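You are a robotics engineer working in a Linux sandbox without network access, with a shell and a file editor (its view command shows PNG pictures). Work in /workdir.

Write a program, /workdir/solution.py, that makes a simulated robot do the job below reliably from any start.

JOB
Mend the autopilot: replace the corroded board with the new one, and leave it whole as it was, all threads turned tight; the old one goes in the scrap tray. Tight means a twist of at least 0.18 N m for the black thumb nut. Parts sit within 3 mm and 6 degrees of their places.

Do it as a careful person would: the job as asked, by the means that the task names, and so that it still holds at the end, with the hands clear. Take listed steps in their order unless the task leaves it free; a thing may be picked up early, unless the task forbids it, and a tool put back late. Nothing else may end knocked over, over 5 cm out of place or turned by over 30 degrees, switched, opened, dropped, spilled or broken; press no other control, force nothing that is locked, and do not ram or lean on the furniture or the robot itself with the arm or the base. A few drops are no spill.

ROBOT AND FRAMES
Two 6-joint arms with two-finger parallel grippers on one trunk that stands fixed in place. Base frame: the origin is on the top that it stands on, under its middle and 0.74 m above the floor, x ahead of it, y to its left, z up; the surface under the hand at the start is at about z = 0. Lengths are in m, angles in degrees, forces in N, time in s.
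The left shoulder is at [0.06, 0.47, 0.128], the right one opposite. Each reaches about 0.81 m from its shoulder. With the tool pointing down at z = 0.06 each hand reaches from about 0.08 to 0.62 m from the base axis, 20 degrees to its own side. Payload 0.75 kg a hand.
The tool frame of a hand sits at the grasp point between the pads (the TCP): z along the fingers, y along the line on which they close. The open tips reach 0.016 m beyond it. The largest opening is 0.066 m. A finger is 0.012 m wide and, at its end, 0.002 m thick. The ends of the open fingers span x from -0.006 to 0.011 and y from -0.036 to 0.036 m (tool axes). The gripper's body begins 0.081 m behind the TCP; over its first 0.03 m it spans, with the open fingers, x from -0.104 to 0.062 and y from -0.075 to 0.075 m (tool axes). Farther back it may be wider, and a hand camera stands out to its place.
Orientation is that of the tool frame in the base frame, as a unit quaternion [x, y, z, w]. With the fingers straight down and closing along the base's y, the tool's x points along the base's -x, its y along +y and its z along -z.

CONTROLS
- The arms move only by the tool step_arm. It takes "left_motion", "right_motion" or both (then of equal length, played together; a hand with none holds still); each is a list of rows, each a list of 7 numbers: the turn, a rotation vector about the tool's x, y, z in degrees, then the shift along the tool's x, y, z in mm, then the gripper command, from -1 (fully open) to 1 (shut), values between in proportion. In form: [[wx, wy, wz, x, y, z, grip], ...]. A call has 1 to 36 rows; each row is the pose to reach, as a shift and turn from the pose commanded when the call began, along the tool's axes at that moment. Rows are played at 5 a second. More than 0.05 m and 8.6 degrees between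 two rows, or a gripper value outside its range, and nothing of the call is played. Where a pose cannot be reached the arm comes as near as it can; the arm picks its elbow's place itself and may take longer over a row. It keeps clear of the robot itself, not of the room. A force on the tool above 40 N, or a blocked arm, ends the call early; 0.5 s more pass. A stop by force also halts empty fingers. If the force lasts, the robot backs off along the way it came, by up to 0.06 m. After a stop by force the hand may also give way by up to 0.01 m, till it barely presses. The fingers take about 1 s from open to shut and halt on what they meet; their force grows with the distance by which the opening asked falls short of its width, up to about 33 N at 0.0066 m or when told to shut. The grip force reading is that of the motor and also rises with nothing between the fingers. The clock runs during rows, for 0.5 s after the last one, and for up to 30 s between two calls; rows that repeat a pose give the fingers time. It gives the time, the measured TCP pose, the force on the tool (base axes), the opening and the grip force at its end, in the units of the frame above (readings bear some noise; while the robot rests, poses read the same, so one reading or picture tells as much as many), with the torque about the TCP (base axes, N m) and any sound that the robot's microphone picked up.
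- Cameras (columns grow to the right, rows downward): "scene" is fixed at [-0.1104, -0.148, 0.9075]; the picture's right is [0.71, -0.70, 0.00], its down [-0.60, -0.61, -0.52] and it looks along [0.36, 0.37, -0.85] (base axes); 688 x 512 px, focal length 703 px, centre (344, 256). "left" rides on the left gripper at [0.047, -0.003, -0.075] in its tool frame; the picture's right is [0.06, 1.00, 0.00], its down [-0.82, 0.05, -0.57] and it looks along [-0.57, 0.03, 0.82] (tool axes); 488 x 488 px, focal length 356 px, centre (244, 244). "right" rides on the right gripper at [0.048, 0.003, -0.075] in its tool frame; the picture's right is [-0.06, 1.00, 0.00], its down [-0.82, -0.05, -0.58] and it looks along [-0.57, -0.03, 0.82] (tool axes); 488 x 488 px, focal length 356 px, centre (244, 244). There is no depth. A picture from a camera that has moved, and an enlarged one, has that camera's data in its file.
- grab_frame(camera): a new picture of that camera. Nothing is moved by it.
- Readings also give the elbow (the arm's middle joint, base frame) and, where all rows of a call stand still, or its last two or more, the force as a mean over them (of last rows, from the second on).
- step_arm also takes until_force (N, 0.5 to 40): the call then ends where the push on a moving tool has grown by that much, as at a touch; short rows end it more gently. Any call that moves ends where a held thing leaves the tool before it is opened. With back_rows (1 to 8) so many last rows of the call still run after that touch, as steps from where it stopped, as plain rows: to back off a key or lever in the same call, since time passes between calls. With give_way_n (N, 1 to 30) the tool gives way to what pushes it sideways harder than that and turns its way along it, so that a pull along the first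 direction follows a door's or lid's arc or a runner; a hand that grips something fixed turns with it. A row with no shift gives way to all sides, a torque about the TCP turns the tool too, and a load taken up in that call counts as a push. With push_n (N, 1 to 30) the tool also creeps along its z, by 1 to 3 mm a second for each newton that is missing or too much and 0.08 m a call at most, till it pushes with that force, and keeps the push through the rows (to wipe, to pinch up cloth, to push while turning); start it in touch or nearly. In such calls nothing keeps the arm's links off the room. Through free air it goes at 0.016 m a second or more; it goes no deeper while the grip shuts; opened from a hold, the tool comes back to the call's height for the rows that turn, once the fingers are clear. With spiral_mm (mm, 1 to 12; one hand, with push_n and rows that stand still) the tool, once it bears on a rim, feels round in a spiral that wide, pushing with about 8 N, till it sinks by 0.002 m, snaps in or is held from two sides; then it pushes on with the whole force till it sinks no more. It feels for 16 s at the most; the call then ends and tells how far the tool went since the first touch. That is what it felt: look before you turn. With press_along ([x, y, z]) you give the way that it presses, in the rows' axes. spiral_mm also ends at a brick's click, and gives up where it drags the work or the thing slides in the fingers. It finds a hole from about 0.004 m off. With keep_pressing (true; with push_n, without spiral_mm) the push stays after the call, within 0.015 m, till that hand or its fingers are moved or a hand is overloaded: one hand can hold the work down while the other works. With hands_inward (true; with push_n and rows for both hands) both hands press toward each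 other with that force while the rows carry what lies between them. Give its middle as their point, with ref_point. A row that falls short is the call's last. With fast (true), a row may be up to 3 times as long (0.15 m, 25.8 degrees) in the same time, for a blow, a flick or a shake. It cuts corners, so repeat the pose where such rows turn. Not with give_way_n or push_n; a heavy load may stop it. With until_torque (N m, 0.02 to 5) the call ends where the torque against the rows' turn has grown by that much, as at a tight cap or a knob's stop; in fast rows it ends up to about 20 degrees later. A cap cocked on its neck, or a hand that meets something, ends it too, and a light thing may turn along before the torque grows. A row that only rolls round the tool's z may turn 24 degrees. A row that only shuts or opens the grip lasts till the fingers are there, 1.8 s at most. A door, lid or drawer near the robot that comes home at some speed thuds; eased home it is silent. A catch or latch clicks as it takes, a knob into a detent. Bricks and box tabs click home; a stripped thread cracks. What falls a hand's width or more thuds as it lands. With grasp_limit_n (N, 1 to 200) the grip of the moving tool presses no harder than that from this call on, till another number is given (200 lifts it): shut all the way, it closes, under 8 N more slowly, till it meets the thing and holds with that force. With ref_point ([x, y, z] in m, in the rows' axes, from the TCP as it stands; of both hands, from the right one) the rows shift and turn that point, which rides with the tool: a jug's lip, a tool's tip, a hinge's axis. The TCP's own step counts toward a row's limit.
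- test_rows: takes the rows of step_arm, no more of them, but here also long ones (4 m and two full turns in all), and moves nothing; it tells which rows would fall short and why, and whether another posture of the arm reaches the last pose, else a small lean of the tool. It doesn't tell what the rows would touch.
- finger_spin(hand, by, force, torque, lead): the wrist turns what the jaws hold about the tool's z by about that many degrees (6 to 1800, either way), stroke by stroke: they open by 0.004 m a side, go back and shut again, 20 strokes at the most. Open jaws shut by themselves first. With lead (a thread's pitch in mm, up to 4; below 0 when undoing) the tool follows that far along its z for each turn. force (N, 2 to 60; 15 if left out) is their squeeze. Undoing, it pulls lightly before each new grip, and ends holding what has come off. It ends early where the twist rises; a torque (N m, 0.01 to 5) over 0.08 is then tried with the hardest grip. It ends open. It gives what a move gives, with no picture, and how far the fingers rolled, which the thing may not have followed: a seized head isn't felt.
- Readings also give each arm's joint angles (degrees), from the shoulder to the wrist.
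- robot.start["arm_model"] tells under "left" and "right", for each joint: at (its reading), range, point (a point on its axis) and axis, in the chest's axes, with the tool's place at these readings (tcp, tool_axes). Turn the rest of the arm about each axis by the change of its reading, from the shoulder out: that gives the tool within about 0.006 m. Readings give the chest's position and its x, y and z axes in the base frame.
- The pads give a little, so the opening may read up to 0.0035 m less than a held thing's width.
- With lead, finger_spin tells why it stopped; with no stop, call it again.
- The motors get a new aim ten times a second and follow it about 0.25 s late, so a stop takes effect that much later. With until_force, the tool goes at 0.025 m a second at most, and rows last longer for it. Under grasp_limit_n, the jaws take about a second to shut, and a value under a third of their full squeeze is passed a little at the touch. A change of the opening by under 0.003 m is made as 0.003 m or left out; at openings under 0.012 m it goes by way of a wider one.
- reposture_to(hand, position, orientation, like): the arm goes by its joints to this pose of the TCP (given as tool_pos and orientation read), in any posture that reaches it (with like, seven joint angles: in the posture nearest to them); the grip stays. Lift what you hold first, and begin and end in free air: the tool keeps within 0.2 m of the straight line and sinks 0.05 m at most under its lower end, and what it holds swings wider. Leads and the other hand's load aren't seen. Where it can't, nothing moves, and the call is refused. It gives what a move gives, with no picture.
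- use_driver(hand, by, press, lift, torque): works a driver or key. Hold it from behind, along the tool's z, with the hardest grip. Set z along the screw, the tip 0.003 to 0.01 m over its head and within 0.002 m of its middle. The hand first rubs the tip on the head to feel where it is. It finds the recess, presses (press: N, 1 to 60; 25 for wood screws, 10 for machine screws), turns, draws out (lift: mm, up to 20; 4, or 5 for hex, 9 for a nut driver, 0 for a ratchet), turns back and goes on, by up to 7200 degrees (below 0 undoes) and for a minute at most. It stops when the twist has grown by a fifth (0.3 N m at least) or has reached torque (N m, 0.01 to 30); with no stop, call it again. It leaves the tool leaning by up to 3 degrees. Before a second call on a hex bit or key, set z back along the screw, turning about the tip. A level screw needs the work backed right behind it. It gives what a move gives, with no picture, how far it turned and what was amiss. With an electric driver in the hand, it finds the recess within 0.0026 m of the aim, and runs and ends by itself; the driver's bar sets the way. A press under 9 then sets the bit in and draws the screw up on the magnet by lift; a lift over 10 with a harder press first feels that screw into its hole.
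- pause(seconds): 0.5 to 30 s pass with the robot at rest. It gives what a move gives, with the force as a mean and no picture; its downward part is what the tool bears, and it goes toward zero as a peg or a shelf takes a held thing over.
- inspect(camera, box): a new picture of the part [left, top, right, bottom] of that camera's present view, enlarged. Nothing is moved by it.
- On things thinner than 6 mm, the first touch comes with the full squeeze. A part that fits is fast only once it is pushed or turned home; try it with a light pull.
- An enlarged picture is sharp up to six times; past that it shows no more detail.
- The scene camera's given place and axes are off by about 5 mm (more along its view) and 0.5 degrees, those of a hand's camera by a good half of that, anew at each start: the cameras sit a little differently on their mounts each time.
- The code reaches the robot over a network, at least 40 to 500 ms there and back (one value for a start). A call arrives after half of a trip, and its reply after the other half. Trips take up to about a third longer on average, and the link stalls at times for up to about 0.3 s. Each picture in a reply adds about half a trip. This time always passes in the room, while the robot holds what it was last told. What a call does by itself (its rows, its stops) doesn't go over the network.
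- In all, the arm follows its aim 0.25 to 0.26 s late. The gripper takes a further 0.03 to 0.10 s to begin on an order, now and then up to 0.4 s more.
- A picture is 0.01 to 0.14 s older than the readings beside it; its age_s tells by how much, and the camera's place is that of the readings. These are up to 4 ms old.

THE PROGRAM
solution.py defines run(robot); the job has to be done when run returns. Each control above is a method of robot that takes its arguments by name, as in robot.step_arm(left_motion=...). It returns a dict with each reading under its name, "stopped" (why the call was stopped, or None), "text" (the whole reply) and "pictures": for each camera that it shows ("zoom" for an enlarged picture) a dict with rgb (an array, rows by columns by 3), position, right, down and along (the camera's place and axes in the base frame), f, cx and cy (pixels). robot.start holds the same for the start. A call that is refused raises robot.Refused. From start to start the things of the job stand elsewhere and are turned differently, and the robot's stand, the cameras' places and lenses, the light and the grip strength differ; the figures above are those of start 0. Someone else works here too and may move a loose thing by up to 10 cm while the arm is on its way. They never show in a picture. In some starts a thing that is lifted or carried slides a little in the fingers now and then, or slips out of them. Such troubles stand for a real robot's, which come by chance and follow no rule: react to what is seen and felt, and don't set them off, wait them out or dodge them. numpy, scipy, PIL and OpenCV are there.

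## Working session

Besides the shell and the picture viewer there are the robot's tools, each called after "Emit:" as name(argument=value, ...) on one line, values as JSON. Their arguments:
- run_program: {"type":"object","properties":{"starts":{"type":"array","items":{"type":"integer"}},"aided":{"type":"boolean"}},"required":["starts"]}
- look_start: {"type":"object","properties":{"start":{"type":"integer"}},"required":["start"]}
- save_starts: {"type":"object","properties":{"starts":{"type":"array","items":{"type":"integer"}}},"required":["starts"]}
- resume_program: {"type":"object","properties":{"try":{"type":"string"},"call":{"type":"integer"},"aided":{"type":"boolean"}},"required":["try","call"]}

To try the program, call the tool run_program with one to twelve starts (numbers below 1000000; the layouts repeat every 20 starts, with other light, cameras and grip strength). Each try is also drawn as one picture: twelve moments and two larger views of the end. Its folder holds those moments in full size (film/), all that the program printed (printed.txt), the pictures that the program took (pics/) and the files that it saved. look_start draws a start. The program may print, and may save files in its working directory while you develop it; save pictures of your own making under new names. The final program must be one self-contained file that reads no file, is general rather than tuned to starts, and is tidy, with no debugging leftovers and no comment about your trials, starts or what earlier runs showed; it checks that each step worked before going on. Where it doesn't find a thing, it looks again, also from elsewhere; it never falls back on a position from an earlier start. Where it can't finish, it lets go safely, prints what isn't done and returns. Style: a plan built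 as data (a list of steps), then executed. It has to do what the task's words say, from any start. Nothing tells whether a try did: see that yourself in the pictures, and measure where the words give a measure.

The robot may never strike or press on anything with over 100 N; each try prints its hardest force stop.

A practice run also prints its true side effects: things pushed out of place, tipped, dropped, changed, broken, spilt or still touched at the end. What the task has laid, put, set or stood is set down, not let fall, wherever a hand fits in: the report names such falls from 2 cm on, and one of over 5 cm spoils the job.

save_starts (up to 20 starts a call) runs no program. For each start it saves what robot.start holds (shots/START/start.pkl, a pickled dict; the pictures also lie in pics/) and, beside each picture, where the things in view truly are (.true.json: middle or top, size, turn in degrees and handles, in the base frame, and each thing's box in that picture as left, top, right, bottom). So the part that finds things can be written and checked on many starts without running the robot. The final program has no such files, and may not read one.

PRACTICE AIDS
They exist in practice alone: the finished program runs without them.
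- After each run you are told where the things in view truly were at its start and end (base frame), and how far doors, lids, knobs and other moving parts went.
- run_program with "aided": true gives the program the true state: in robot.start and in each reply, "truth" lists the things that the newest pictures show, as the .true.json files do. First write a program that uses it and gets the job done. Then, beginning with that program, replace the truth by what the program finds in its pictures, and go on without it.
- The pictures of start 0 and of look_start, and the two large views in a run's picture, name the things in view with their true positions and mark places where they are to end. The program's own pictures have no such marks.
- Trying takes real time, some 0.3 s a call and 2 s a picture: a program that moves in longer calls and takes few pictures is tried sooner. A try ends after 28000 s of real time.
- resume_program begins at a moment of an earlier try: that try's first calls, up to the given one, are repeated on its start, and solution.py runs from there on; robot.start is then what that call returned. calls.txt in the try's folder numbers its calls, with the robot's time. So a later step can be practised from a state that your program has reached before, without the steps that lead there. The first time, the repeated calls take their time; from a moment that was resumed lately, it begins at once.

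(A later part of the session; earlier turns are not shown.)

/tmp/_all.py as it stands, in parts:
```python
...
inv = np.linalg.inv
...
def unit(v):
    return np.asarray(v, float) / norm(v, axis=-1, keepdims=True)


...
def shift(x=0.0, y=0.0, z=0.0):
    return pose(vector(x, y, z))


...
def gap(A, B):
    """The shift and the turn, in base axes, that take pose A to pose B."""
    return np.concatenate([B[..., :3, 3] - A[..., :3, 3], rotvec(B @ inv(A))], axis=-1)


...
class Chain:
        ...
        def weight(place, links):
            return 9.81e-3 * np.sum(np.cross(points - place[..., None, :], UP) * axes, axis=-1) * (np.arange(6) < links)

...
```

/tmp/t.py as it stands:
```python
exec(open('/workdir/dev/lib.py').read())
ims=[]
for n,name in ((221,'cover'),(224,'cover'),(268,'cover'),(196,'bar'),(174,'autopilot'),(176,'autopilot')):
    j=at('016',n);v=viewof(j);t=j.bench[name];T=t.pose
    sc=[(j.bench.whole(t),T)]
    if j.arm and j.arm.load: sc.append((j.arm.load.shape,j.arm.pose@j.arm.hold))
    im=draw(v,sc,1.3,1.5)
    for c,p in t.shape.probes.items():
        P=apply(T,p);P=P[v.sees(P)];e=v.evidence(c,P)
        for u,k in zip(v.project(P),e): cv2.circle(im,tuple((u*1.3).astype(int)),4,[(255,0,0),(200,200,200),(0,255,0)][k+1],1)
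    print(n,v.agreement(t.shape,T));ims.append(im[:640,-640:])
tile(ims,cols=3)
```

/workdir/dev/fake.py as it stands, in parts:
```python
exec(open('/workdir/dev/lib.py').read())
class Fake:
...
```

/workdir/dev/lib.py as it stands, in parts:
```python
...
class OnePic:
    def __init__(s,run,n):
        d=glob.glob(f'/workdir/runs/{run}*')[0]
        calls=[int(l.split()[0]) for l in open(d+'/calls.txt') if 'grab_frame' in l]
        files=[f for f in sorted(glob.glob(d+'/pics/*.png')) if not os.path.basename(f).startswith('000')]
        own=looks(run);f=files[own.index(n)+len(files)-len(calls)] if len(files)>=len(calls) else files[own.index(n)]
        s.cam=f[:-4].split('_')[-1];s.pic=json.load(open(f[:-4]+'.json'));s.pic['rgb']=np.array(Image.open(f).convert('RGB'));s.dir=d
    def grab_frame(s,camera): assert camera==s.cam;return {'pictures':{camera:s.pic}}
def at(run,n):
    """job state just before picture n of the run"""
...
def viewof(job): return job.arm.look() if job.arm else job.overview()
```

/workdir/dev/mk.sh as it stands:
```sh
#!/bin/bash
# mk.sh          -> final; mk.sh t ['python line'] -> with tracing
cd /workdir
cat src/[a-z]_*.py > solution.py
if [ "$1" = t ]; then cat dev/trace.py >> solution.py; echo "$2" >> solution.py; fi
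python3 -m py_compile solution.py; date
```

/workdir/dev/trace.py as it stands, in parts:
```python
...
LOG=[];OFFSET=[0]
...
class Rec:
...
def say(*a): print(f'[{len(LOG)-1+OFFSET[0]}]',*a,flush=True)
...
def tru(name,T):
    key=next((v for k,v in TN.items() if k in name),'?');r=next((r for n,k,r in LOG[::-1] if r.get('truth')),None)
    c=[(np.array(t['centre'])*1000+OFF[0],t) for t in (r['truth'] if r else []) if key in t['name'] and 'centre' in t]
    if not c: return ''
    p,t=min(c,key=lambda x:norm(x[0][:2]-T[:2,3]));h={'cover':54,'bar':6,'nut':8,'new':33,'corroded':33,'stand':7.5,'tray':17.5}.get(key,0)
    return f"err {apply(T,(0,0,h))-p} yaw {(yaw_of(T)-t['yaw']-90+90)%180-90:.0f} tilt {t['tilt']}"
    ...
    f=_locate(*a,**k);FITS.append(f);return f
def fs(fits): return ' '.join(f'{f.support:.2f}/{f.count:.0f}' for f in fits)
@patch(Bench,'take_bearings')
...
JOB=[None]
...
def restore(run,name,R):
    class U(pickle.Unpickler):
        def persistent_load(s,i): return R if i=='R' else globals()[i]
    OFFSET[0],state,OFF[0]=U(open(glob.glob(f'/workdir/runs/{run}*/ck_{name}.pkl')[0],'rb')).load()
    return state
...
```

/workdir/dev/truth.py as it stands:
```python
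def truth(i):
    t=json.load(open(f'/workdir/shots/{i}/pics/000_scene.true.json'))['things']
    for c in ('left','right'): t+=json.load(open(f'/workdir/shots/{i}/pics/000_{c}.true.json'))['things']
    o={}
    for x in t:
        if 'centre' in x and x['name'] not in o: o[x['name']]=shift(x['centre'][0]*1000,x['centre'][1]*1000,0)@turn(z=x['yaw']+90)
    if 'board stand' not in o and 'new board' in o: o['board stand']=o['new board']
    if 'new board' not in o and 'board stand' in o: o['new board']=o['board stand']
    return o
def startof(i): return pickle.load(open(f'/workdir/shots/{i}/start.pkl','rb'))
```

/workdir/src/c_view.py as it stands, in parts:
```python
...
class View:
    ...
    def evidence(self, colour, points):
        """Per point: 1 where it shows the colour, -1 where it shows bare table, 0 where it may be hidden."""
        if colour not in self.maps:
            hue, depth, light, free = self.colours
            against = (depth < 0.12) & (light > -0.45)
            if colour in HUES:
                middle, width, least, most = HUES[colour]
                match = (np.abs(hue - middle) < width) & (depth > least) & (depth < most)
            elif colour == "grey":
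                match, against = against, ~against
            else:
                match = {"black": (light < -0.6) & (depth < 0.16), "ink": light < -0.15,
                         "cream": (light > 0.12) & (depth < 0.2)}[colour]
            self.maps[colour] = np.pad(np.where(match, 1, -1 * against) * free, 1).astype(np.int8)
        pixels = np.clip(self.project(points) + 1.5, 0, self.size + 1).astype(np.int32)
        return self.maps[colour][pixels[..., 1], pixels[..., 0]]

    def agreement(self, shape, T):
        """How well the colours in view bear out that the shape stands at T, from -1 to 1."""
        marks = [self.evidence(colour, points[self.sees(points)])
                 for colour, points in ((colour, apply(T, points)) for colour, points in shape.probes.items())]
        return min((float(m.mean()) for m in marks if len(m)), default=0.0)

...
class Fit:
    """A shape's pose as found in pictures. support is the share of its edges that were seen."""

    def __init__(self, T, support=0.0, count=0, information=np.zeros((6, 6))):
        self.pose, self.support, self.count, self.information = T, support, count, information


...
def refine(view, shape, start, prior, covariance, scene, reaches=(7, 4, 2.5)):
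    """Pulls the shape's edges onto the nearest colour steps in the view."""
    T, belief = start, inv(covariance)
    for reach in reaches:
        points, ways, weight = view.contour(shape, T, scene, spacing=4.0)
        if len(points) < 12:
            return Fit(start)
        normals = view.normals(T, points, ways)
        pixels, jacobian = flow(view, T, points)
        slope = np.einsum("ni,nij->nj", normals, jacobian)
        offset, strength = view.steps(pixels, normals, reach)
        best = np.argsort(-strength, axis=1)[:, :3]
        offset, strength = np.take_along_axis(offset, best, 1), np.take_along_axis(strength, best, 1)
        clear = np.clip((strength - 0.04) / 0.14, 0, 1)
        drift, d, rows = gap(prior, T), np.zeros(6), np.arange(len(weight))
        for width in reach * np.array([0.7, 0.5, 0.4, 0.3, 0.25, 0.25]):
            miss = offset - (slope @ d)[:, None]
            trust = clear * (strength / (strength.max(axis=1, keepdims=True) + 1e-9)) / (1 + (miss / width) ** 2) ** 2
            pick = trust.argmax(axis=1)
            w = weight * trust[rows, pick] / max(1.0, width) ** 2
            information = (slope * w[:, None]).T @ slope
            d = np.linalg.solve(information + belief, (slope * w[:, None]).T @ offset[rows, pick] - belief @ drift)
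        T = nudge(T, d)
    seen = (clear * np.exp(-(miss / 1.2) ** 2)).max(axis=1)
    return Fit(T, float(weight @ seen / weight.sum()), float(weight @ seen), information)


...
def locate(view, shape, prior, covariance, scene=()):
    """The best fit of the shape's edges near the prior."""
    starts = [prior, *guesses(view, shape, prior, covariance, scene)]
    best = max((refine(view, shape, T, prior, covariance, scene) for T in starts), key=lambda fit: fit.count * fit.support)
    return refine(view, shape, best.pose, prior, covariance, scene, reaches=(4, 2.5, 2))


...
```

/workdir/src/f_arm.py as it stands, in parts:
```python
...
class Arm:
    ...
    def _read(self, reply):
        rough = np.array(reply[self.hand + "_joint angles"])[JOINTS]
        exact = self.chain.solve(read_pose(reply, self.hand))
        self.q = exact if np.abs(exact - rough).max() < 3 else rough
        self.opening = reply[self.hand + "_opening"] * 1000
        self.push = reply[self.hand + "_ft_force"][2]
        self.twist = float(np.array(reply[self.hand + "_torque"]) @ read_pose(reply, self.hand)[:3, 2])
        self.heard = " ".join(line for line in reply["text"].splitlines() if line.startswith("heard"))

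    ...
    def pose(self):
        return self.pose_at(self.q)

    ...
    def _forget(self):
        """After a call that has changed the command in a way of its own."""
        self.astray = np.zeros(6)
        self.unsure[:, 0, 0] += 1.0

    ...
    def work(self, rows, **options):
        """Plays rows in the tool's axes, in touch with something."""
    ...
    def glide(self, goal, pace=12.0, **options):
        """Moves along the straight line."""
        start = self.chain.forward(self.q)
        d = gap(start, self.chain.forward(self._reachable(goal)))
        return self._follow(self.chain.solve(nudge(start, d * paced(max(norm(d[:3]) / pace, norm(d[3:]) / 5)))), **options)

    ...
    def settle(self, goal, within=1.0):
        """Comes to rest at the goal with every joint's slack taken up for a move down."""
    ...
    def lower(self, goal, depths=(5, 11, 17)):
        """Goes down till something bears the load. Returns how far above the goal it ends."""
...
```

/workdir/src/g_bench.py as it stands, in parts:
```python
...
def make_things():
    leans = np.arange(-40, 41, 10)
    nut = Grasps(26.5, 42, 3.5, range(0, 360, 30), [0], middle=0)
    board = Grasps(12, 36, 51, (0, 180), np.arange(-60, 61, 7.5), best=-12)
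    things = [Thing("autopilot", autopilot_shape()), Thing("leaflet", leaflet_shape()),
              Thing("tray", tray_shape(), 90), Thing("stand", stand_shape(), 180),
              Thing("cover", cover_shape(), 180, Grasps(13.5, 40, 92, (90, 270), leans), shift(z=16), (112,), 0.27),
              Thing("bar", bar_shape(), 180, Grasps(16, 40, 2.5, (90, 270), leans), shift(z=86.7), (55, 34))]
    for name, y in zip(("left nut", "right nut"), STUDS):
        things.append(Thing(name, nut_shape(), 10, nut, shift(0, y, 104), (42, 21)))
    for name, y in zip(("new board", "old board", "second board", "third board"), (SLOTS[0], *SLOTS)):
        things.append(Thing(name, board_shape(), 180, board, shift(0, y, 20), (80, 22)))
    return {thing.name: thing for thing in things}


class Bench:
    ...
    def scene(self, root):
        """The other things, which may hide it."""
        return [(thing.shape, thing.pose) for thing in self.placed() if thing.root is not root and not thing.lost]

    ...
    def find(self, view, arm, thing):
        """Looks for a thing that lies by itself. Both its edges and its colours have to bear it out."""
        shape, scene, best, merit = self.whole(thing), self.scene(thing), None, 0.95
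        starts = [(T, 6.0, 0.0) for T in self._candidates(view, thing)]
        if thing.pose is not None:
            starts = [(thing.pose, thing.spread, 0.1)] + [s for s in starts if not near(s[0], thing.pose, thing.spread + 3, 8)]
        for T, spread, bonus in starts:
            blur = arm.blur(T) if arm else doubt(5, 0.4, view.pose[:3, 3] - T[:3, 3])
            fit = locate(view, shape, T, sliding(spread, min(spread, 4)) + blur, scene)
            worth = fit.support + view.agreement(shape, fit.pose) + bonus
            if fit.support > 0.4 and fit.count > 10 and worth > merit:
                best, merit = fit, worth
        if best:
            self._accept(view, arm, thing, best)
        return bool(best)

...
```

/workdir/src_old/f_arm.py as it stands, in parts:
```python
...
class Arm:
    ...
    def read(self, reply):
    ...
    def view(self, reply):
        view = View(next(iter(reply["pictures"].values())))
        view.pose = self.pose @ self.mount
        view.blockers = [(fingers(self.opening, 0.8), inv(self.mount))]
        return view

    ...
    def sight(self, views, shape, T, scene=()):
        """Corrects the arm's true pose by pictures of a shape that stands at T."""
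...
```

View /tmp/m.png

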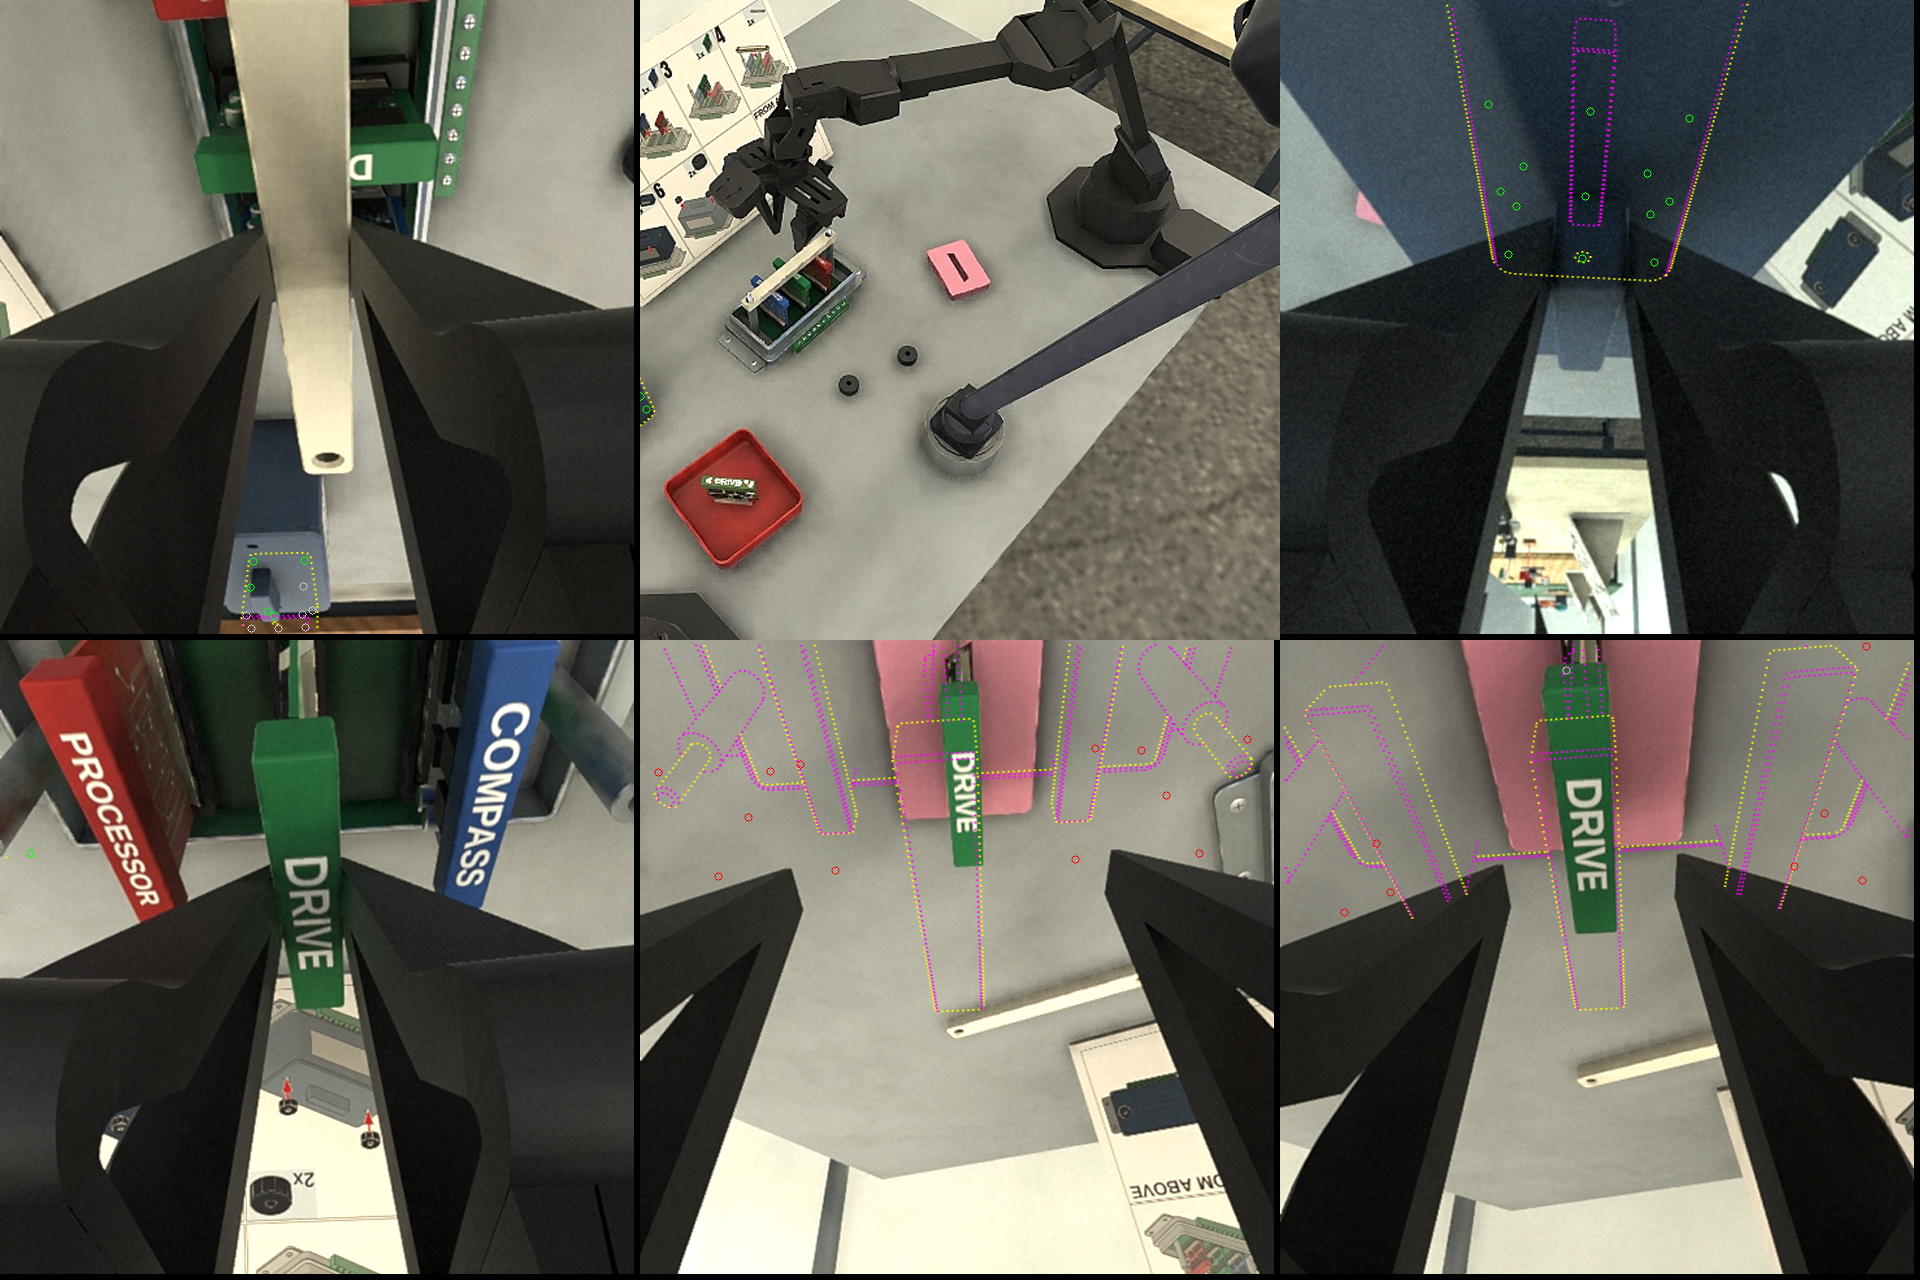

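```bash
cd /workdir; ls runs/016_start3/pics/*.png | xargs -n1 basename | tr '\n' ' '; grep grab runs/016_start3/calls.txt | cut -d' ' -f1 | tr '\n' ' '
```

```text
000_left.png 000_right.png 000_scene.png 005_scene.png 006_left.png 007_right.png 008_scene.png 011_left.png 015_left.png 066_left.png 074_scene.png 078_right.png 082_right.png 1054_right.png 1057_right.png 124_right.png 131_scene.png 136_left.png 139_left.png 145_left.png 152_scene.png 156_right.png 160_right.png 165_right.png 173_scene.png 177_left.png 178_scene.png 179_left.png 182_left.png 189_left.png 196_scene.png 200_right.png 201_scene.png 202_right.png 205_right.png 211_right.png 213_right.png 217_right.png 223_right.png 234_scene.png 237_right.png 240_right.png 247_right.png 249_right.png 256_scene.png 260_left.png 263_left.png 270_left.png 276_left.png 283_left.png 289_left.png 295_left.png 300_left.png 311_left.png 314_left.png 320_left.png 328_scene.png 332_right.png 335_right.png 340_right.png 342_right.png 479_right.png 483_right.png 572_right.png 575_right.png 733_right.png 736_right.png 893_right.png 896_right.png 3 4 5 6 8 11 46 53 56 59 94 100 104 107 112 119 123 126 131 138 142 143 144 147 153 160 164 165 166 169 174 176 180 186 196 199 202 208 210 217 221 224 230 236 242 248 253 258 268 271 277 284 288 291 296 298 430 433 519 522 677 680 834 837 992 995 
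```

```bash
cd /workdir; sed -i "s|files=\[f for f in sorted(glob.glob(d+'/pics/\*.png')) if|files=[f for f in sorted(glob.glob(d+'/pics/*.png'),key=lambda f:int(os.path.basename(f).split('_')[0])) if|" dev/lib.py; OMP_NUM_THREADS=1 python3 /tmp/t.py
```

```text
221 1.0
224 0.8181818181818182
268 1.0
196 -0.25
174 -0.5833333333333334
176 -0.375
```

View /tmp/m.png

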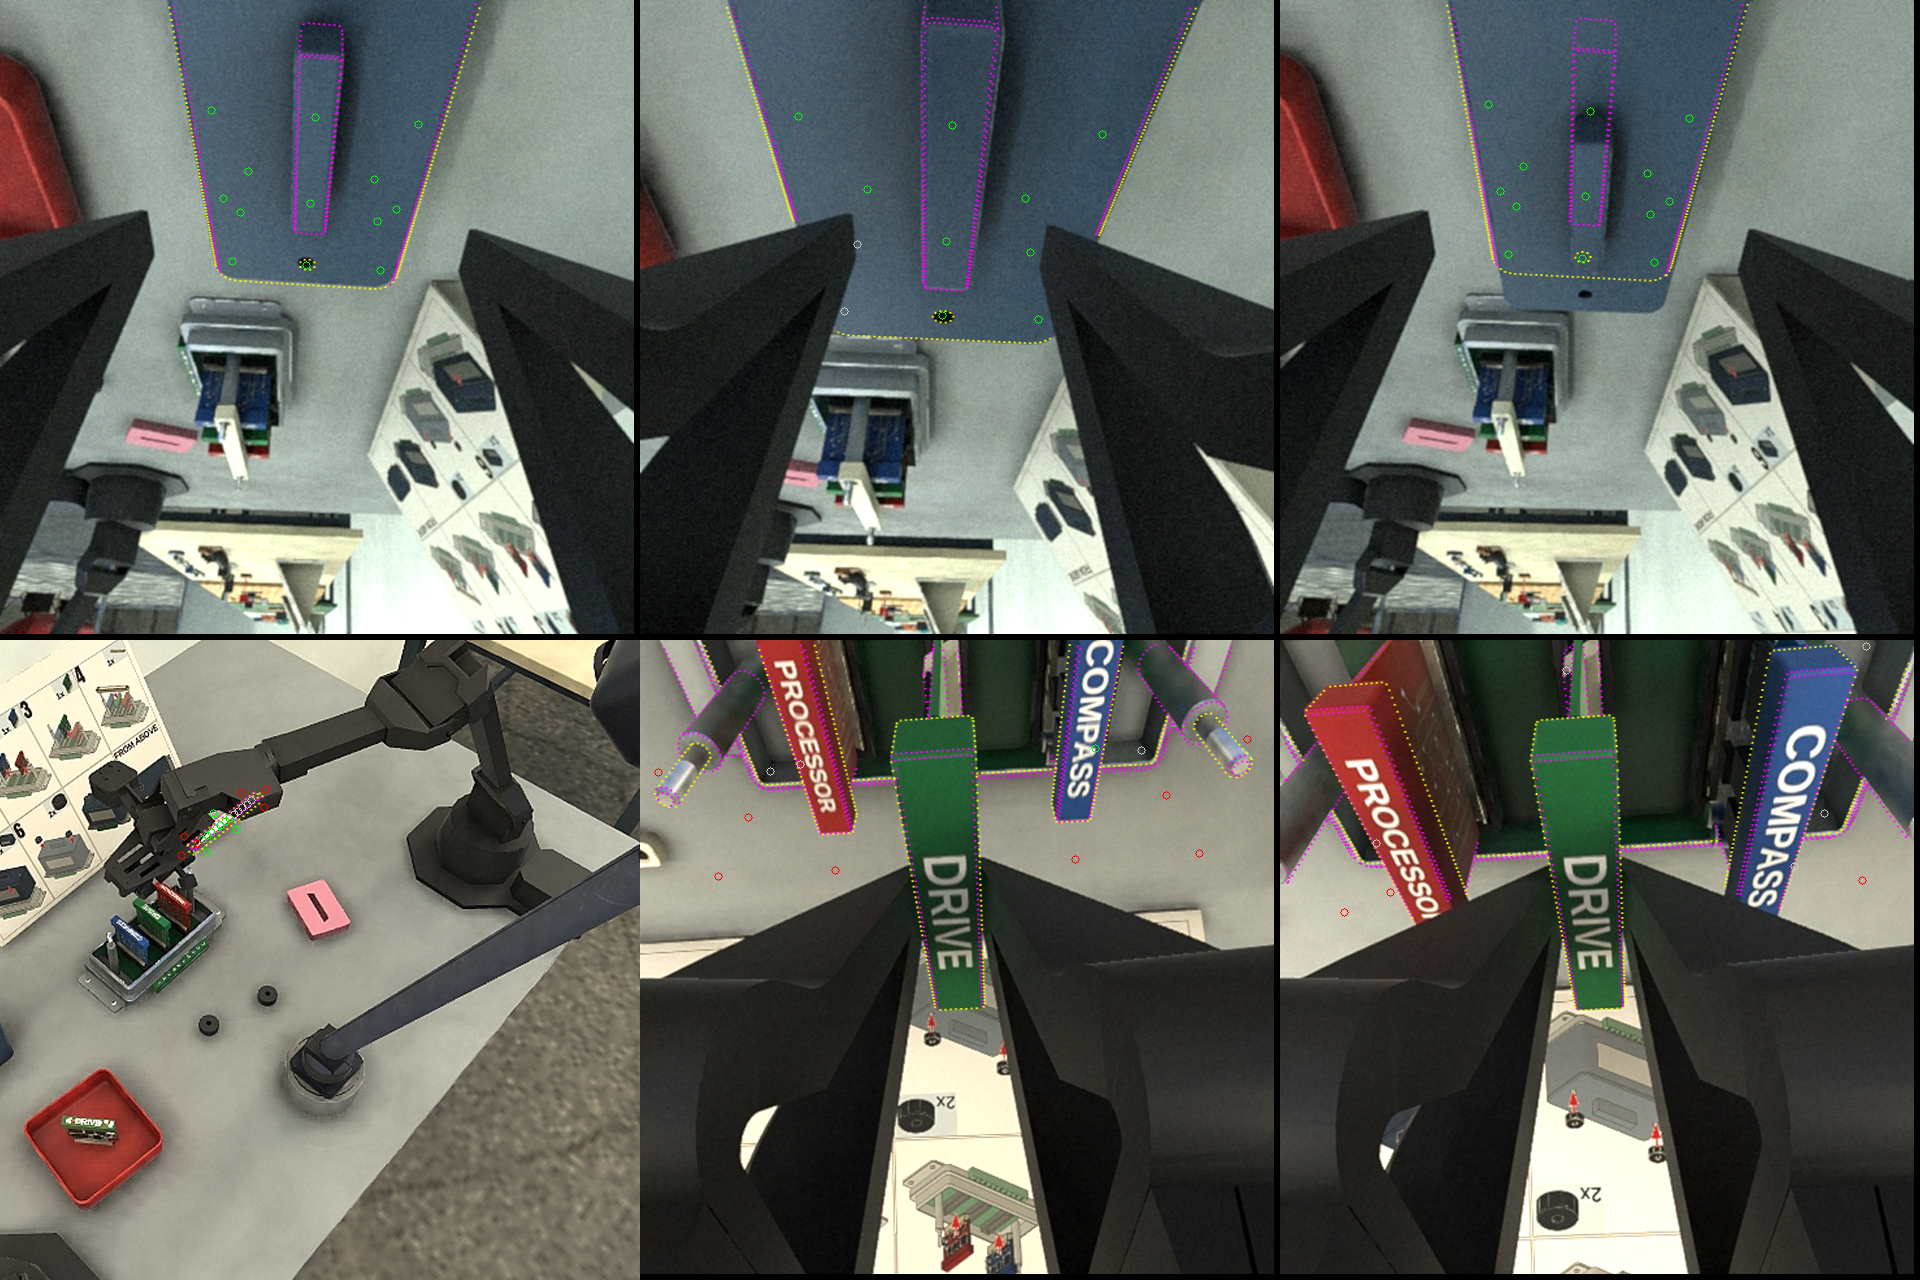

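```bash
cd /workdir; python3 - <<'E'
p='src/c_view.py';s=open(p).read()
s=s.replace('''                match, against = against, ~against
''','''                match, against = against, False
''')
s=s.replace('''    """A shape's pose as found in pictures. support is the share of its edges that were seen."""

    def __init__(self, T, support=0.0, count=0, information=np.zeros((6, 6))):
        self.pose, self.support, self.count, self.information = T, support, count, information
''','''    """A shape's pose as found in a picture.

    support is the share of its edges that were seen, count is their number, and balance is
    that share among the edges that run across the level direction in which it is lowest.
    """

    def __init__(self, T, support=0.0, balance=0.0, count=0, information=np.zeros((6, 6))):
        self.pose, self.support, self.balance, self.count, self.information = T, support, balance, count, information

    @property
    def quality(self):
        return (self.support + self.balance) / 2
''')
s=s.replace('''    return Fit(T, float(weight @ seen / weight.sum()), float(weight @ seen), information)
''','''    angles = np.radians(np.arange(0, 180, 10))
    across = weight[:, None] * (unit(slope[:, :2] + 1e-9) @ [np.cos(angles), np.sin(angles)]) ** 2
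    balance = ((seen @ across + 1) / (across.sum(axis=0) + 3)).min()
    return Fit(T, float(weight @ seen / weight.sum()), float(balance), float(weight @ seen), information)
''')
s=s.replace("key=lambda fit: fit.count * fit.support)","key=lambda fit: fit.count * fit.quality ** 2)")
open(p,'w').write(s)
p='src/g_bench.py';s=open(p).read()
s=s.replace("self.scene(thing), None, 0.95","self.scene(thing), None, 0.55")
s=s.replace("(thing.pose, thing.spread, 0.1)","(thing.pose, thing.spread, 0.05)")
s=s.replace('''            worth = fit.support + view.agreement(shape, fit.pose) + bonus
            if fit.support > 0.4 and fit.count > 10 and worth > merit:
''','''            agreement = view.agreement(shape, fit.pose)
            worth = fit.quality + 0.2 * agreement + bonus
            if fit.count > 10 and agreement > 0.2 and worth > merit:
''')
open(p,'w').write(s)
p='src/f_arm.py';s=open(p).read()
s=s.replace('self.twist = float(np.array','self.twist = -float(np.array')
open(p,'w').write(s)
p='dev/trace.py';s=open(p).read()
s=s.replace("f'{f.support:.2f}/{f.count:.0f}'","f'{f.support:.2f},{f.balance:.2f}/{f.count:.0f}'")
open(p,'w').write(s)
E
cat > dev/x1.py <<'E'
def run(robot):
    R=Rec(robot);job=restore('016','look176',R);JOB[0]=job;arm=job.arms[1];job.sight(arm,job.autopilot)
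    T=job.autopilot.pose@arm.load.seat
    for off in [(0,0),(-1,0),(-2,0),(-3,0),(-4,0),(1,0),(3,0),(-1,2),(-1,-2),(-1,3.5),(-1,-3.5),(3,3),(-5,-3)]:
        goal=T@shift(*off)@inv(arm.hold);say('OFF',off)
        arm.settle(shift(z=22)@goal);h=arm.lower(goal)
        R.grab_frame(camera='right');say(tru('new board',arm.pose@arm.hold),[t for t in LOG[-1][2]['truth'] if 'new' in t['name']])
        if h>4:
            t=R.last['time'];arm.work([[0]*6+[1]]*2,push_n=12,spiral_mm=4,press_along=list(-arm.pose[2,:3]));arm._forget()
            say('spiral',R.last['time']-t,gap(T@inv(arm.hold),arm.pose),arm.push,[l for l in R.last['text'].split('\n') if not l.startswith(('left','right','chest','time'))])
        arm.glide(shift(z=32)@T@inv(arm.hold),pace=9);job.sight(arm,job.autopilot)
E
bash dev/mk.sh t "$(cat dev/x1.py)"; cat > /tmp/t.py <<'E'
exec(open('/workdir/dev/lib.py').read())
_l=locate
def locate(*a,**k):
    f=_l(*a,**k);print(f'   {f.support:.2f},{f.balance:.2f}/{f.count:.0f}',f.pose[:3,3]);return f
for n,name in ((221,'cover'),(224,'cover'),(268,'cover'),(271,'cover'),(199,'bar'),(202,'bar'),(153,'tray'),(166,'stand'),(217,'cover'),(6,'leaflet'),(119,'left nut'),(160,'bar')):
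    j=at('016',n);v=viewof(j);t=j.bench[name];T=t.pose
    print(n,name,j.bench.find(v,j.arm,t),t.pose[:3,3],v.agreement(t.shape,t.pose))
E
OMP_NUM_THREADS=1 python3 /tmp/t.py
```

```text
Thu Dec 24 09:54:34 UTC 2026
   0.77,0.76/235 [368.31 330.83  -0.65]
   0.80,0.72/241 [370.76 330.89  -0.66]
   0.47,0.31/127 [368.89 283.52  -0.78]
   0.68,0.10/213 [368.18 356.16  -0.53]
221 cover True [369.69 330.49   0.  ] 1.0
   0.76,0.73/248 [370.62 330.32   0.06]
   0.34,0.23/86 [370.03 274.8    0.27]
   0.57,0.30/166 [369.49 318.35   0.1 ]
   0.69,0.06/342 [372.05 356.84   0.11]
224 cover True [369.89 330.44   0.  ] 0.8181818181818182
   0.61,0.08/175 [371.56 324.51  -0.01]
   0.36,0.13/101 [371.91 252.44  -0.02]
   0.74,0.72/192 [371.18 298.64  -0.06]
   0.62,0.11/173 [371.63 317.9   -0.02]
268 cover True [371.24 298.47   0.  ] 0.9375
   0.56,0.11/186 [368.46 324.97  -0.13]
   0.20,0.09/57 [374.59 246.32   0.69]
   0.69,0.66/180 [369.71 298.76  -0.12]
   0.11,0.11/33 [350.62 238.83  -0.46]
271 cover True [370.11 298.79   0.  ] 1.0
   0.85,0.81/180 [ 401.57 -270.82    0.52]
   0.73,0.21/149 [ 401.57 -255.81   -0.24]
   0.49,0.32/30 [ 487.54 -116.5     0.09]
   0.80,0.38/54 [ 487.23 -124.48    3.43]
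199 bar True [ 401.4  -270.81    0.  ] 1.0
   0.80,0.79/272 [ 401.24 -271.19    0.31]
   0.72,0.12/229 [ 401.23 -262.78    0.05]
   0.80,0.79/275 [ 401.24 -270.97    0.26]
   0.41,0.02/117 [ 401.13 -219.68   -0.12]
202 bar True [ 401.2  -271.12    0.  ] 1.0
   0.71,0.63/140 [148.58 250.7   46.87]
   0.80,0.70/108 [152.17 245.98  -0.29]
   0.50,0.43/68 [153.19 245.07  -0.64]
   0.32,0.23/52 [173.34 261.82   0.2 ]
   0.32,0.25/50 [171.25 263.22   2.33]
153 tray True [152.35 245.73   0.  ] 1.0
   0.85,0.83/197 [ 176.8  -225.71    0.14]
   0.85,0.83/197 [ 176.79 -225.71    0.14]
   0.67,0.13/153 [ 172.07 -223.54    0.05]
   0.19,0.19/44 [ 180.69 -227.39   -0.24]
166 stand True [ 176.7  -225.79    0.  ] 1.0
   0.87,0.76/206 [366.7  333.87   2.81]
   0.83,0.74/135 [366.58 333.83   3.21]
   0.86,0.76/205 [365.47 333.99   6.07]
217 cover True [368.34 333.68   0.  ] 0.9130434782608695
   0.71,0.59/274 [577.16 -63.51   0.34]
   0.32,0.31/93 [496.27 -90.05   5.65]
   0.66,0.48/256 [561.55 -57.58  14.03]
6 leaflet True [577.44 -63.68   0.  ] 1.0
   0.96,0.79/17 [130.12 -60.94   0.43]
   0.95,0.78/17 [130.12 -61.01   0.34]
   0.00,0.00/0 [ 303. -104.    0.]
119 left nut True [130.26 -61.15   0.  ] 1.0
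   0.77,0.70/46 [ 401.33 -273.61    3.55]
   0.74,0.58/45 [ 405.73 -281.44   -3.39]
   0.75,0.63/45 [ 402.77 -274.43    1.25]
   0.76,0.36/26 [ 492.66 -195.79    1.47]
160 bar True [ 403.54 -276.23    0.  ] 1.0
```

Emit:
resume_program(try="016_start3", call=175, aided=true)

```text
start 3: the program ran to its end; ended at 725 s after 82 calls; force stops 0; side effects: pilot new board is still touched; picture: runs/017_start3/film.png
truly, at the start (base frame, m): autopilot cover middle [0.31, 0.0, 0.07], turned -90.0 degrees; new board middle [0.175, -0.212, 0.038], turned -115.0 degrees; black thumb nut middle [0.31, 0.076, 0.112], turned -90.0 degrees; black thumb nut middle [0.31, -0.076, 0.112], turned -90.0 degrees; scrap tray top [0.153, 0.261, 0.004], turned -97.0 degrees; board stand middle [0.175, -0.212, 0.008], turned -115.0 degrees; scrap tray middle [0.153, 0.261, 0.018], turned -97.0 degrees; leaflet middle [0.572, -0.051, 0.133], turned -89.0 degrees
truly, at the end (base frame, m): autopilot cover middle [0.371, 0.343, 0.054], turned -91.0 degrees; compass board middle [0.31, 0.042, 0.053], turned -90.0 degrees; processor board middle [0.31, -0.042, 0.053], turned -90.0 degrees; new board middle [0.299, 0.001, 0.076], turned -89.0 degrees; black thumb nut middle [0.132, -0.046, 0.008], turned -141.0 degrees; black thumb nut middle [0.159, 0.045, 0.008], turned -142.0 degrees; corroded board middle [0.154, 0.261, 0.037], turned 128.0 degrees; scrap tray top [0.153, 0.26, 0.004], turned -97.0 degrees; leaflet middle [0.572, -0.051, 0.133], turned -89.0 degrees; board stand middle [0.175, -0.213, 0.008], turned -115.0 degrees; scrap tray middle [0.153, 0.26, 0.018], turned -97.0 degrees
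, -0.0123]', 'stopped in row 2 (right hand): it sank and bears again, or is held from two sides; the commanded pose is now the measured one']
[236]   hold new board 0.74,0.72/160 [ 0.7  0.9 -3.9 -0.8  1.6  0.5] err [-0.3  0.4 -0.1] yaw 0 tilt 1
[236]   bearings right True 0.73,0.67/395 [ 0.1 -0.2  0.1 -0.  -0.1 -0. ] at [314.6 -16.7 112.3]
[236] OFF (-1, -3.5)
[240]   lower from [ 0.5  0.1 23.2  0.2  0.1 -0.2] to [ 0.5  2.7  1.4  0.6 -0.6 -0.2] push 8.6
[241] err [-0.3 -0.6  0.3] yaw 0 tilt 1 [{'name': 'new board', 'centre': [0.31, 0.0, 0.054], 'size': [0.012, 0.064, 0.066], 'yaw': -90.0, 'tilt': 1, 'foot_top_z': [0.021, 0.087]}]
[243]   hold new board 0.74,0.72/158 [ 0.8  0.2 -0.4 -0.3  0.8 -0.1] err [-0.8 -0.7  0.4] yaw -0 tilt 0
[243]   bearings right True 0.72,0.71/357 [-0.1  0.4  0.1  0.  -0.1  0.1] at [312.6 -13.  108.7]
[243] OFF (3, 3)
[245]     ! ['stopped in row 9 (right hand): the force on the tool changed by as much as was asked; the commanded pose now l']
[245]   lower from [-0.2  0.  20.6 -0.  -0.  -0.3] to [ 0.2  0.9  9.8  0.5 -0.5 -0.1] push -0.8
[246] err [-0.7  0.1 -0.2] yaw 0 tilt 0 [{'name': 'new board', 'centre': [0.314, 0.004, 0.063], 'size': [0.012, 0.064, 0.066], 'yaw': -90.0, 'tilt': 0, 'foot_top_z': [0.03, 0.096]}]
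[247]     ! ['stopped in row 2 (right hand): it sank and bears again, or is held from two sides; the commanded pose is now t']
[247] spiral 16.09999999999991 [ 0.5 14.  -1.5  1.6 -1.3 -0.2] 2.5 ['the right tool went since the first touch: [-0.0028, 0.0095, -0.0115]', 'stopped in row 2 (right hand): it sank and bears again, or is held from two sides; the commanded pose is now the measured one']
[249]   hold new board 0.73,0.71/154 [ 1.   0.3 -2.  -0.4  1.5 -0. ] err [-0.7  0.3  0. ] yaw 0 tilt 2
[249]   bearings right True 0.74,0.70/398 [ 0.1 -0.2  0.2 -0.   0.  -0. ] at [315.9 -15.  113.8]
[249] OFF (-5, -3)
[253]   lower from [-1.1  0.4 20.9  0.   0.2  0.1] to [ 5.5  1.   6.8  1.1 -1.   0.1] push 9.8
[254] err [ 1.8 -0.6 -1.3] yaw -1 tilt 6 [{'name': 'new board', 'centre': [0.309, -0.001, 0.061], 'size': [0.012, 0.064, 0.066], 'yaw': -89.0, 'tilt': 6, 'foot_top_z': [0.024, 0.097]}]
[255] spiral 17.600000000000023 [ 5.9 -3.   0.9  0.6 -1.1 -1.8] 13.7 ['the right tool went since the first touch: [0.0049, -0.0008, -0.0057]']
[257]   hold new board 0.42,0.34/80 [ 4.  -0.4 -0.2  0.2  3.5 -0.6] err [ 2.2 -1.3 -5.3] yaw 0 tilt 15
[257]   bearings right True 0.73,0.71/234 [ 0.1  0.1  0.1  0.1  0.  -0. ] at [306.6 -13.3  92.1]
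```

```bash
cd /workdir; cut -c1-200 runs/017_start3/printed.txt | sed "s/'size.*'yaw'/yaw/; s/\[{'name': 'new board', //" | head -60
```

```text
[176]   hold new board 0.74,0.72/140 [ 1.2  0.1 -1.3  0.   0.9  0. ] err [-1.3  0.4  0.2] yaw 0 tilt 0
[176]   bearings right True 0.74,0.72/387 [ 0.2 -0.  -0.1  0.  -0.2  0. ] at [311.2 -13.5 112.4]
[176] OFF (0, 0)
[178]     ! ['stopped in row 9 (right hand): the force on the tool changed by as much as was asked; the commanded pose now l']
[178]   lower from [ 0.3  0.4 23.2  0.1  0.1  0.1] to [ 0.6  0.6  7.8  0.8 -0.3  0.3] push -0.9
[179] err [-0.2  0.1 -0.2] yaw 1 tilt 0 'centre': [0.311, 0.001, 0.061], yaw: -90.0, 'tilt': 0, 'foot_top_z': [0.028, 0.094]}]
[180]     ! ['stopped in row 2 (right hand): it sank and bears again, or is held from two sides; the commanded pose is now t']
[180] spiral 8.599999999999966 [-0.  -2.3  1.2  2.7 -0.4  1.2] 2.6 ['the right tool went since the first touch: [-0.0005, -0.0032, -0.0066]', 'stopped in row 2 (right hand): it sank and bears again, o
[182]   hold new board 0.74,0.72/141 [ 1.  -0.5 -0.7  0.6  1.   0.5] err [-0.7 -0.2  0.5] yaw 1 tilt 1
[182]   bearings right True 0.74,0.72/393 [-0.1  0.1 -0.  -0.1 -0.  -0.1] at [308.7 -11.4 115.4]
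[182] OFF (-1, 0)
[184]   lower from [ 0.2  0.3 21.7 -0.3 -0.2 -0.1] to [-0.7  0.5  1.4 -0.2 -0.4  0.1] push 12.0
[185] err [-0.4  0.4  0.4] yaw 0 tilt 1 'centre': [0.309, 0.0, 0.054], yaw: -90.0, 'tilt': 1, 'foot_top_z': [0.021, 0.088]}]
[187]   hold new board 0.74,0.71/140 [-0.1 -0.4  0.3  0.3 -0.  -0. ] err [-0.6  0.4 -0.6] yaw -0 tilt 1
[187]   bearings right True 0.73,0.67/387 [-0.  -0.   0.5  0.1 -0.1  0.1] at [312.3 -13.9 117.2]
[187] OFF (-2, 0)
[189]   lower from [ 0.4 -0.9 21.8  0.1  0.   0.1] to [ 1.6 -0.1  2.   0.3 -0.3  0.1] push 9.8
[190] err [-0.2  0.1  1. ] yaw 0 tilt 1 'centre': [0.31, 0.0, 0.054], yaw: -90.0, 'tilt': 1, 'foot_top_z': [0.021, 0.088]}]
[192]   hold new board 0.73,0.69/138 [ 0.1 -0.  -0.1  0.   0.1 -0.1] err [-0.   0.1 -0.1] yaw 0 tilt 1
[192]   bearings right True 0.74,0.69/400 [-0.2  0.1 -0.2  0.   0.  -0. ] at [311.5 -13.5 120.8]
[192] OFF (-3, 0)
[194]   lower from [ 0.3 -0.7 20.7 -0.   0.4  0. ] to [ 1.1  0.5  1.7  0.  -0.6 -0. ] push 10.0
[195] err [-0.5  0.5  0.7] yaw 0 tilt 1 'centre': [0.309, 0.0, 0.054], yaw: -90.0, 'tilt': 1, 'foot_top_z': [0.021, 0.088]}]
[197]   hold new board 0.74,0.71/139 [ 0.1  0.  -0.  -0.   0.1 -0.1] err [-0.4 -0.1 -0.4] yaw 0 tilt 1
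[197]   bearings right True 0.75,0.70/407 [ 0.1 -0.2 -0.  -0.1 -0.   0. ] at [310.5 -13.2 120.7]
[197] OFF (-4, 0)
[200]     ! ['stopped in row 9 (right hand): the force on the tool changed by as much as was asked; the commanded pose now l']
[200]   lower from [-0.6  0.6 21.8  0.2  0.1 -0.1] to [ 5.5 -0.5  3.6  0.7 -0.7 -0.2] push -2.3
[201] err [ 0.9 -0.1 -0.4] yaw 0 tilt 2 'centre': [0.311, 0.0, 0.057], yaw: -90.0, 'tilt': 2, 'foot_top_z': [0.022, 0.091]}]
[203]   hold new board 0.73,0.70/136 [ 2.9  0.2 -1.2 -0.2  3.   0.2] err [-0.2  0.4  0.6] yaw 0 tilt 3
[203]   bearings right True 0.73,0.69/419 [-0.1 -0.  -0.1 -0.   0.  -0.1] at [310.8 -13.  133.4]
[203] OFF (1, 0)
[206]     ! ['stopped in row 9 (right hand): the force on the tool changed by as much as was asked; the commanded pose now l']
[206]   lower from [-0.6  0.7 20.9 -0.  -0.1 -0. ] to [-0.2  1.4  8.9  0.8 -0.8  0.1] push -0.7
[207] err [-0.8  0.9  0.8] yaw 0 tilt 0 'centre': [0.312, 0.001, 0.061], yaw: -90.0, 'tilt': 0, 'foot_top_z': [0.028, 0.095]}]
[208] spiral 18.299999999999955 [ 1.   2.6  5.3  2.4 -1.   0.9] 10.1 ['the right tool went since the first touch: [0.0002, 0.0009, -0.0035]']
[210]   hold new board 0.77,0.75/144 [ 2.9  0.9 -4.6 -1.   4.2 -0.1] err [-0.8  0.3  0.5] yaw 1 tilt 5
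[210]   bearings right True 0.75,0.71/340 [ 0.4  0.  -0.3 -0.1 -0.  -0. ] at [326.3 -24.5 100.8]
[210] OFF (3, 0)
[213]   lower from [ 0.9 -0.1 21.5 -0.1 -0.1 -0. ] to [ 0.8  2.6  8.9  1.  -1.   0.1] push 15.6
[214] err [ 0.4  1.2 -1.1] yaw 1 tilt 2 'centre': [0.314, 0.002, 0.063], yaw: -91.0, 'tilt': 2, 'foot_top_z': [0.029, 0.096]}]
[215]     ! ['stopped in row 2 (right hand): it sank and bears again, or is held from two sides; the commanded pose is now t']
[215] spiral 14.200000000000045 [-1.9  2.8  1.2  1.1 -1.  -0. ] 0.0 ['the right tool went since the first touch: [-0.0057, 0.0, -0.0075]', 'stopped in row 2 (right hand): it sank and bears again, or i
[217]   hold new board 0.56,0.43/107 [-10.8  -0.1   0.4   0.7  -6.7  -0.3] err [ 1.9  2.3 -0.7] yaw 1 tilt 13
[217]   bearings right True 0.73,0.71/359 [-0.2 -0.3  0.2  0.   0.   0. ] at [314.5 -14.2 123.6]
[217] OFF (-1, 2)
[219]   lower from [-0.8 -0.6 21.8 -0.2  0.1  0.2] to [ 1.8  1.1  1.4  0.3 -0.6  0.1] push 7.7
[220] err [ 2.1  1.2 -0.6] yaw 0 tilt 4 'centre': [0.309, 0.002, 0.055], yaw: -90.0, 'tilt': 4, 'foot_top_z': [0.02, 0.09]}]
[222]   hold new board 0.66,0.64/132 [ 1.9 -0.2 -1.   0.2 -2.  -0.2] err [-0.5  2.2 -0.6] yaw 1 tilt 4
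[222]   bearings right True 0.73,0.69/370 [ 0.1 -0.2  0.2 -0.  -0.  -0. ] at [308.  -14.2 113.7]
[222] OFF (-1, -2)
[224]     ! ['stopped in row 9 (right hand): the force on the tool changed by as much as was asked; the commanded pose now l']
[224]   lower from [ 0.4  0.3 22.4  0.1  0.  -0.2] to [ 2.1  0.9 10.3  1.  -0.9 -0.2] push -0.4
[225] err [0.6 2.4 0.3] yaw 1 tilt 3 'centre': [0.311, -0.003, 0.063], yaw: -91.0, 'tilt': 3, 'foot_top_z': [0.03, 0.096]}]
[226] spiral 18.299999999999955 [ 1.5 -1.8  5.3  1.7 -2.6 -1.1] 7.0 ['the right tool went since the first touch: [-0.0007, -0.0018, -0.0049]']
[228]   hold new board 0.68,0.45/144 [-5.7  0.2 -0.5 -0.6 -6.1  1. ] err [-2.1 -0.3 -0.8] yaw -0 tilt 7
[228]   bearings right True 0.78,0.72/294 [ 0.   0.1 -0.   0.1  0.1 -0. ] at [302.5 -12.5  93.4]
[228] OFF (-1, 3.5)
[232]     ! ['stopped in row 8 (right hand): the force on the tool changed by as much as was asked; the commanded pose now l']
[232]   lower from [-1.5 -0.6 21.9 -0.3 -0.1  0.1] to [ 1.7 -0.6  8.9  0.6 -0.5  0. ] push -0.8
```

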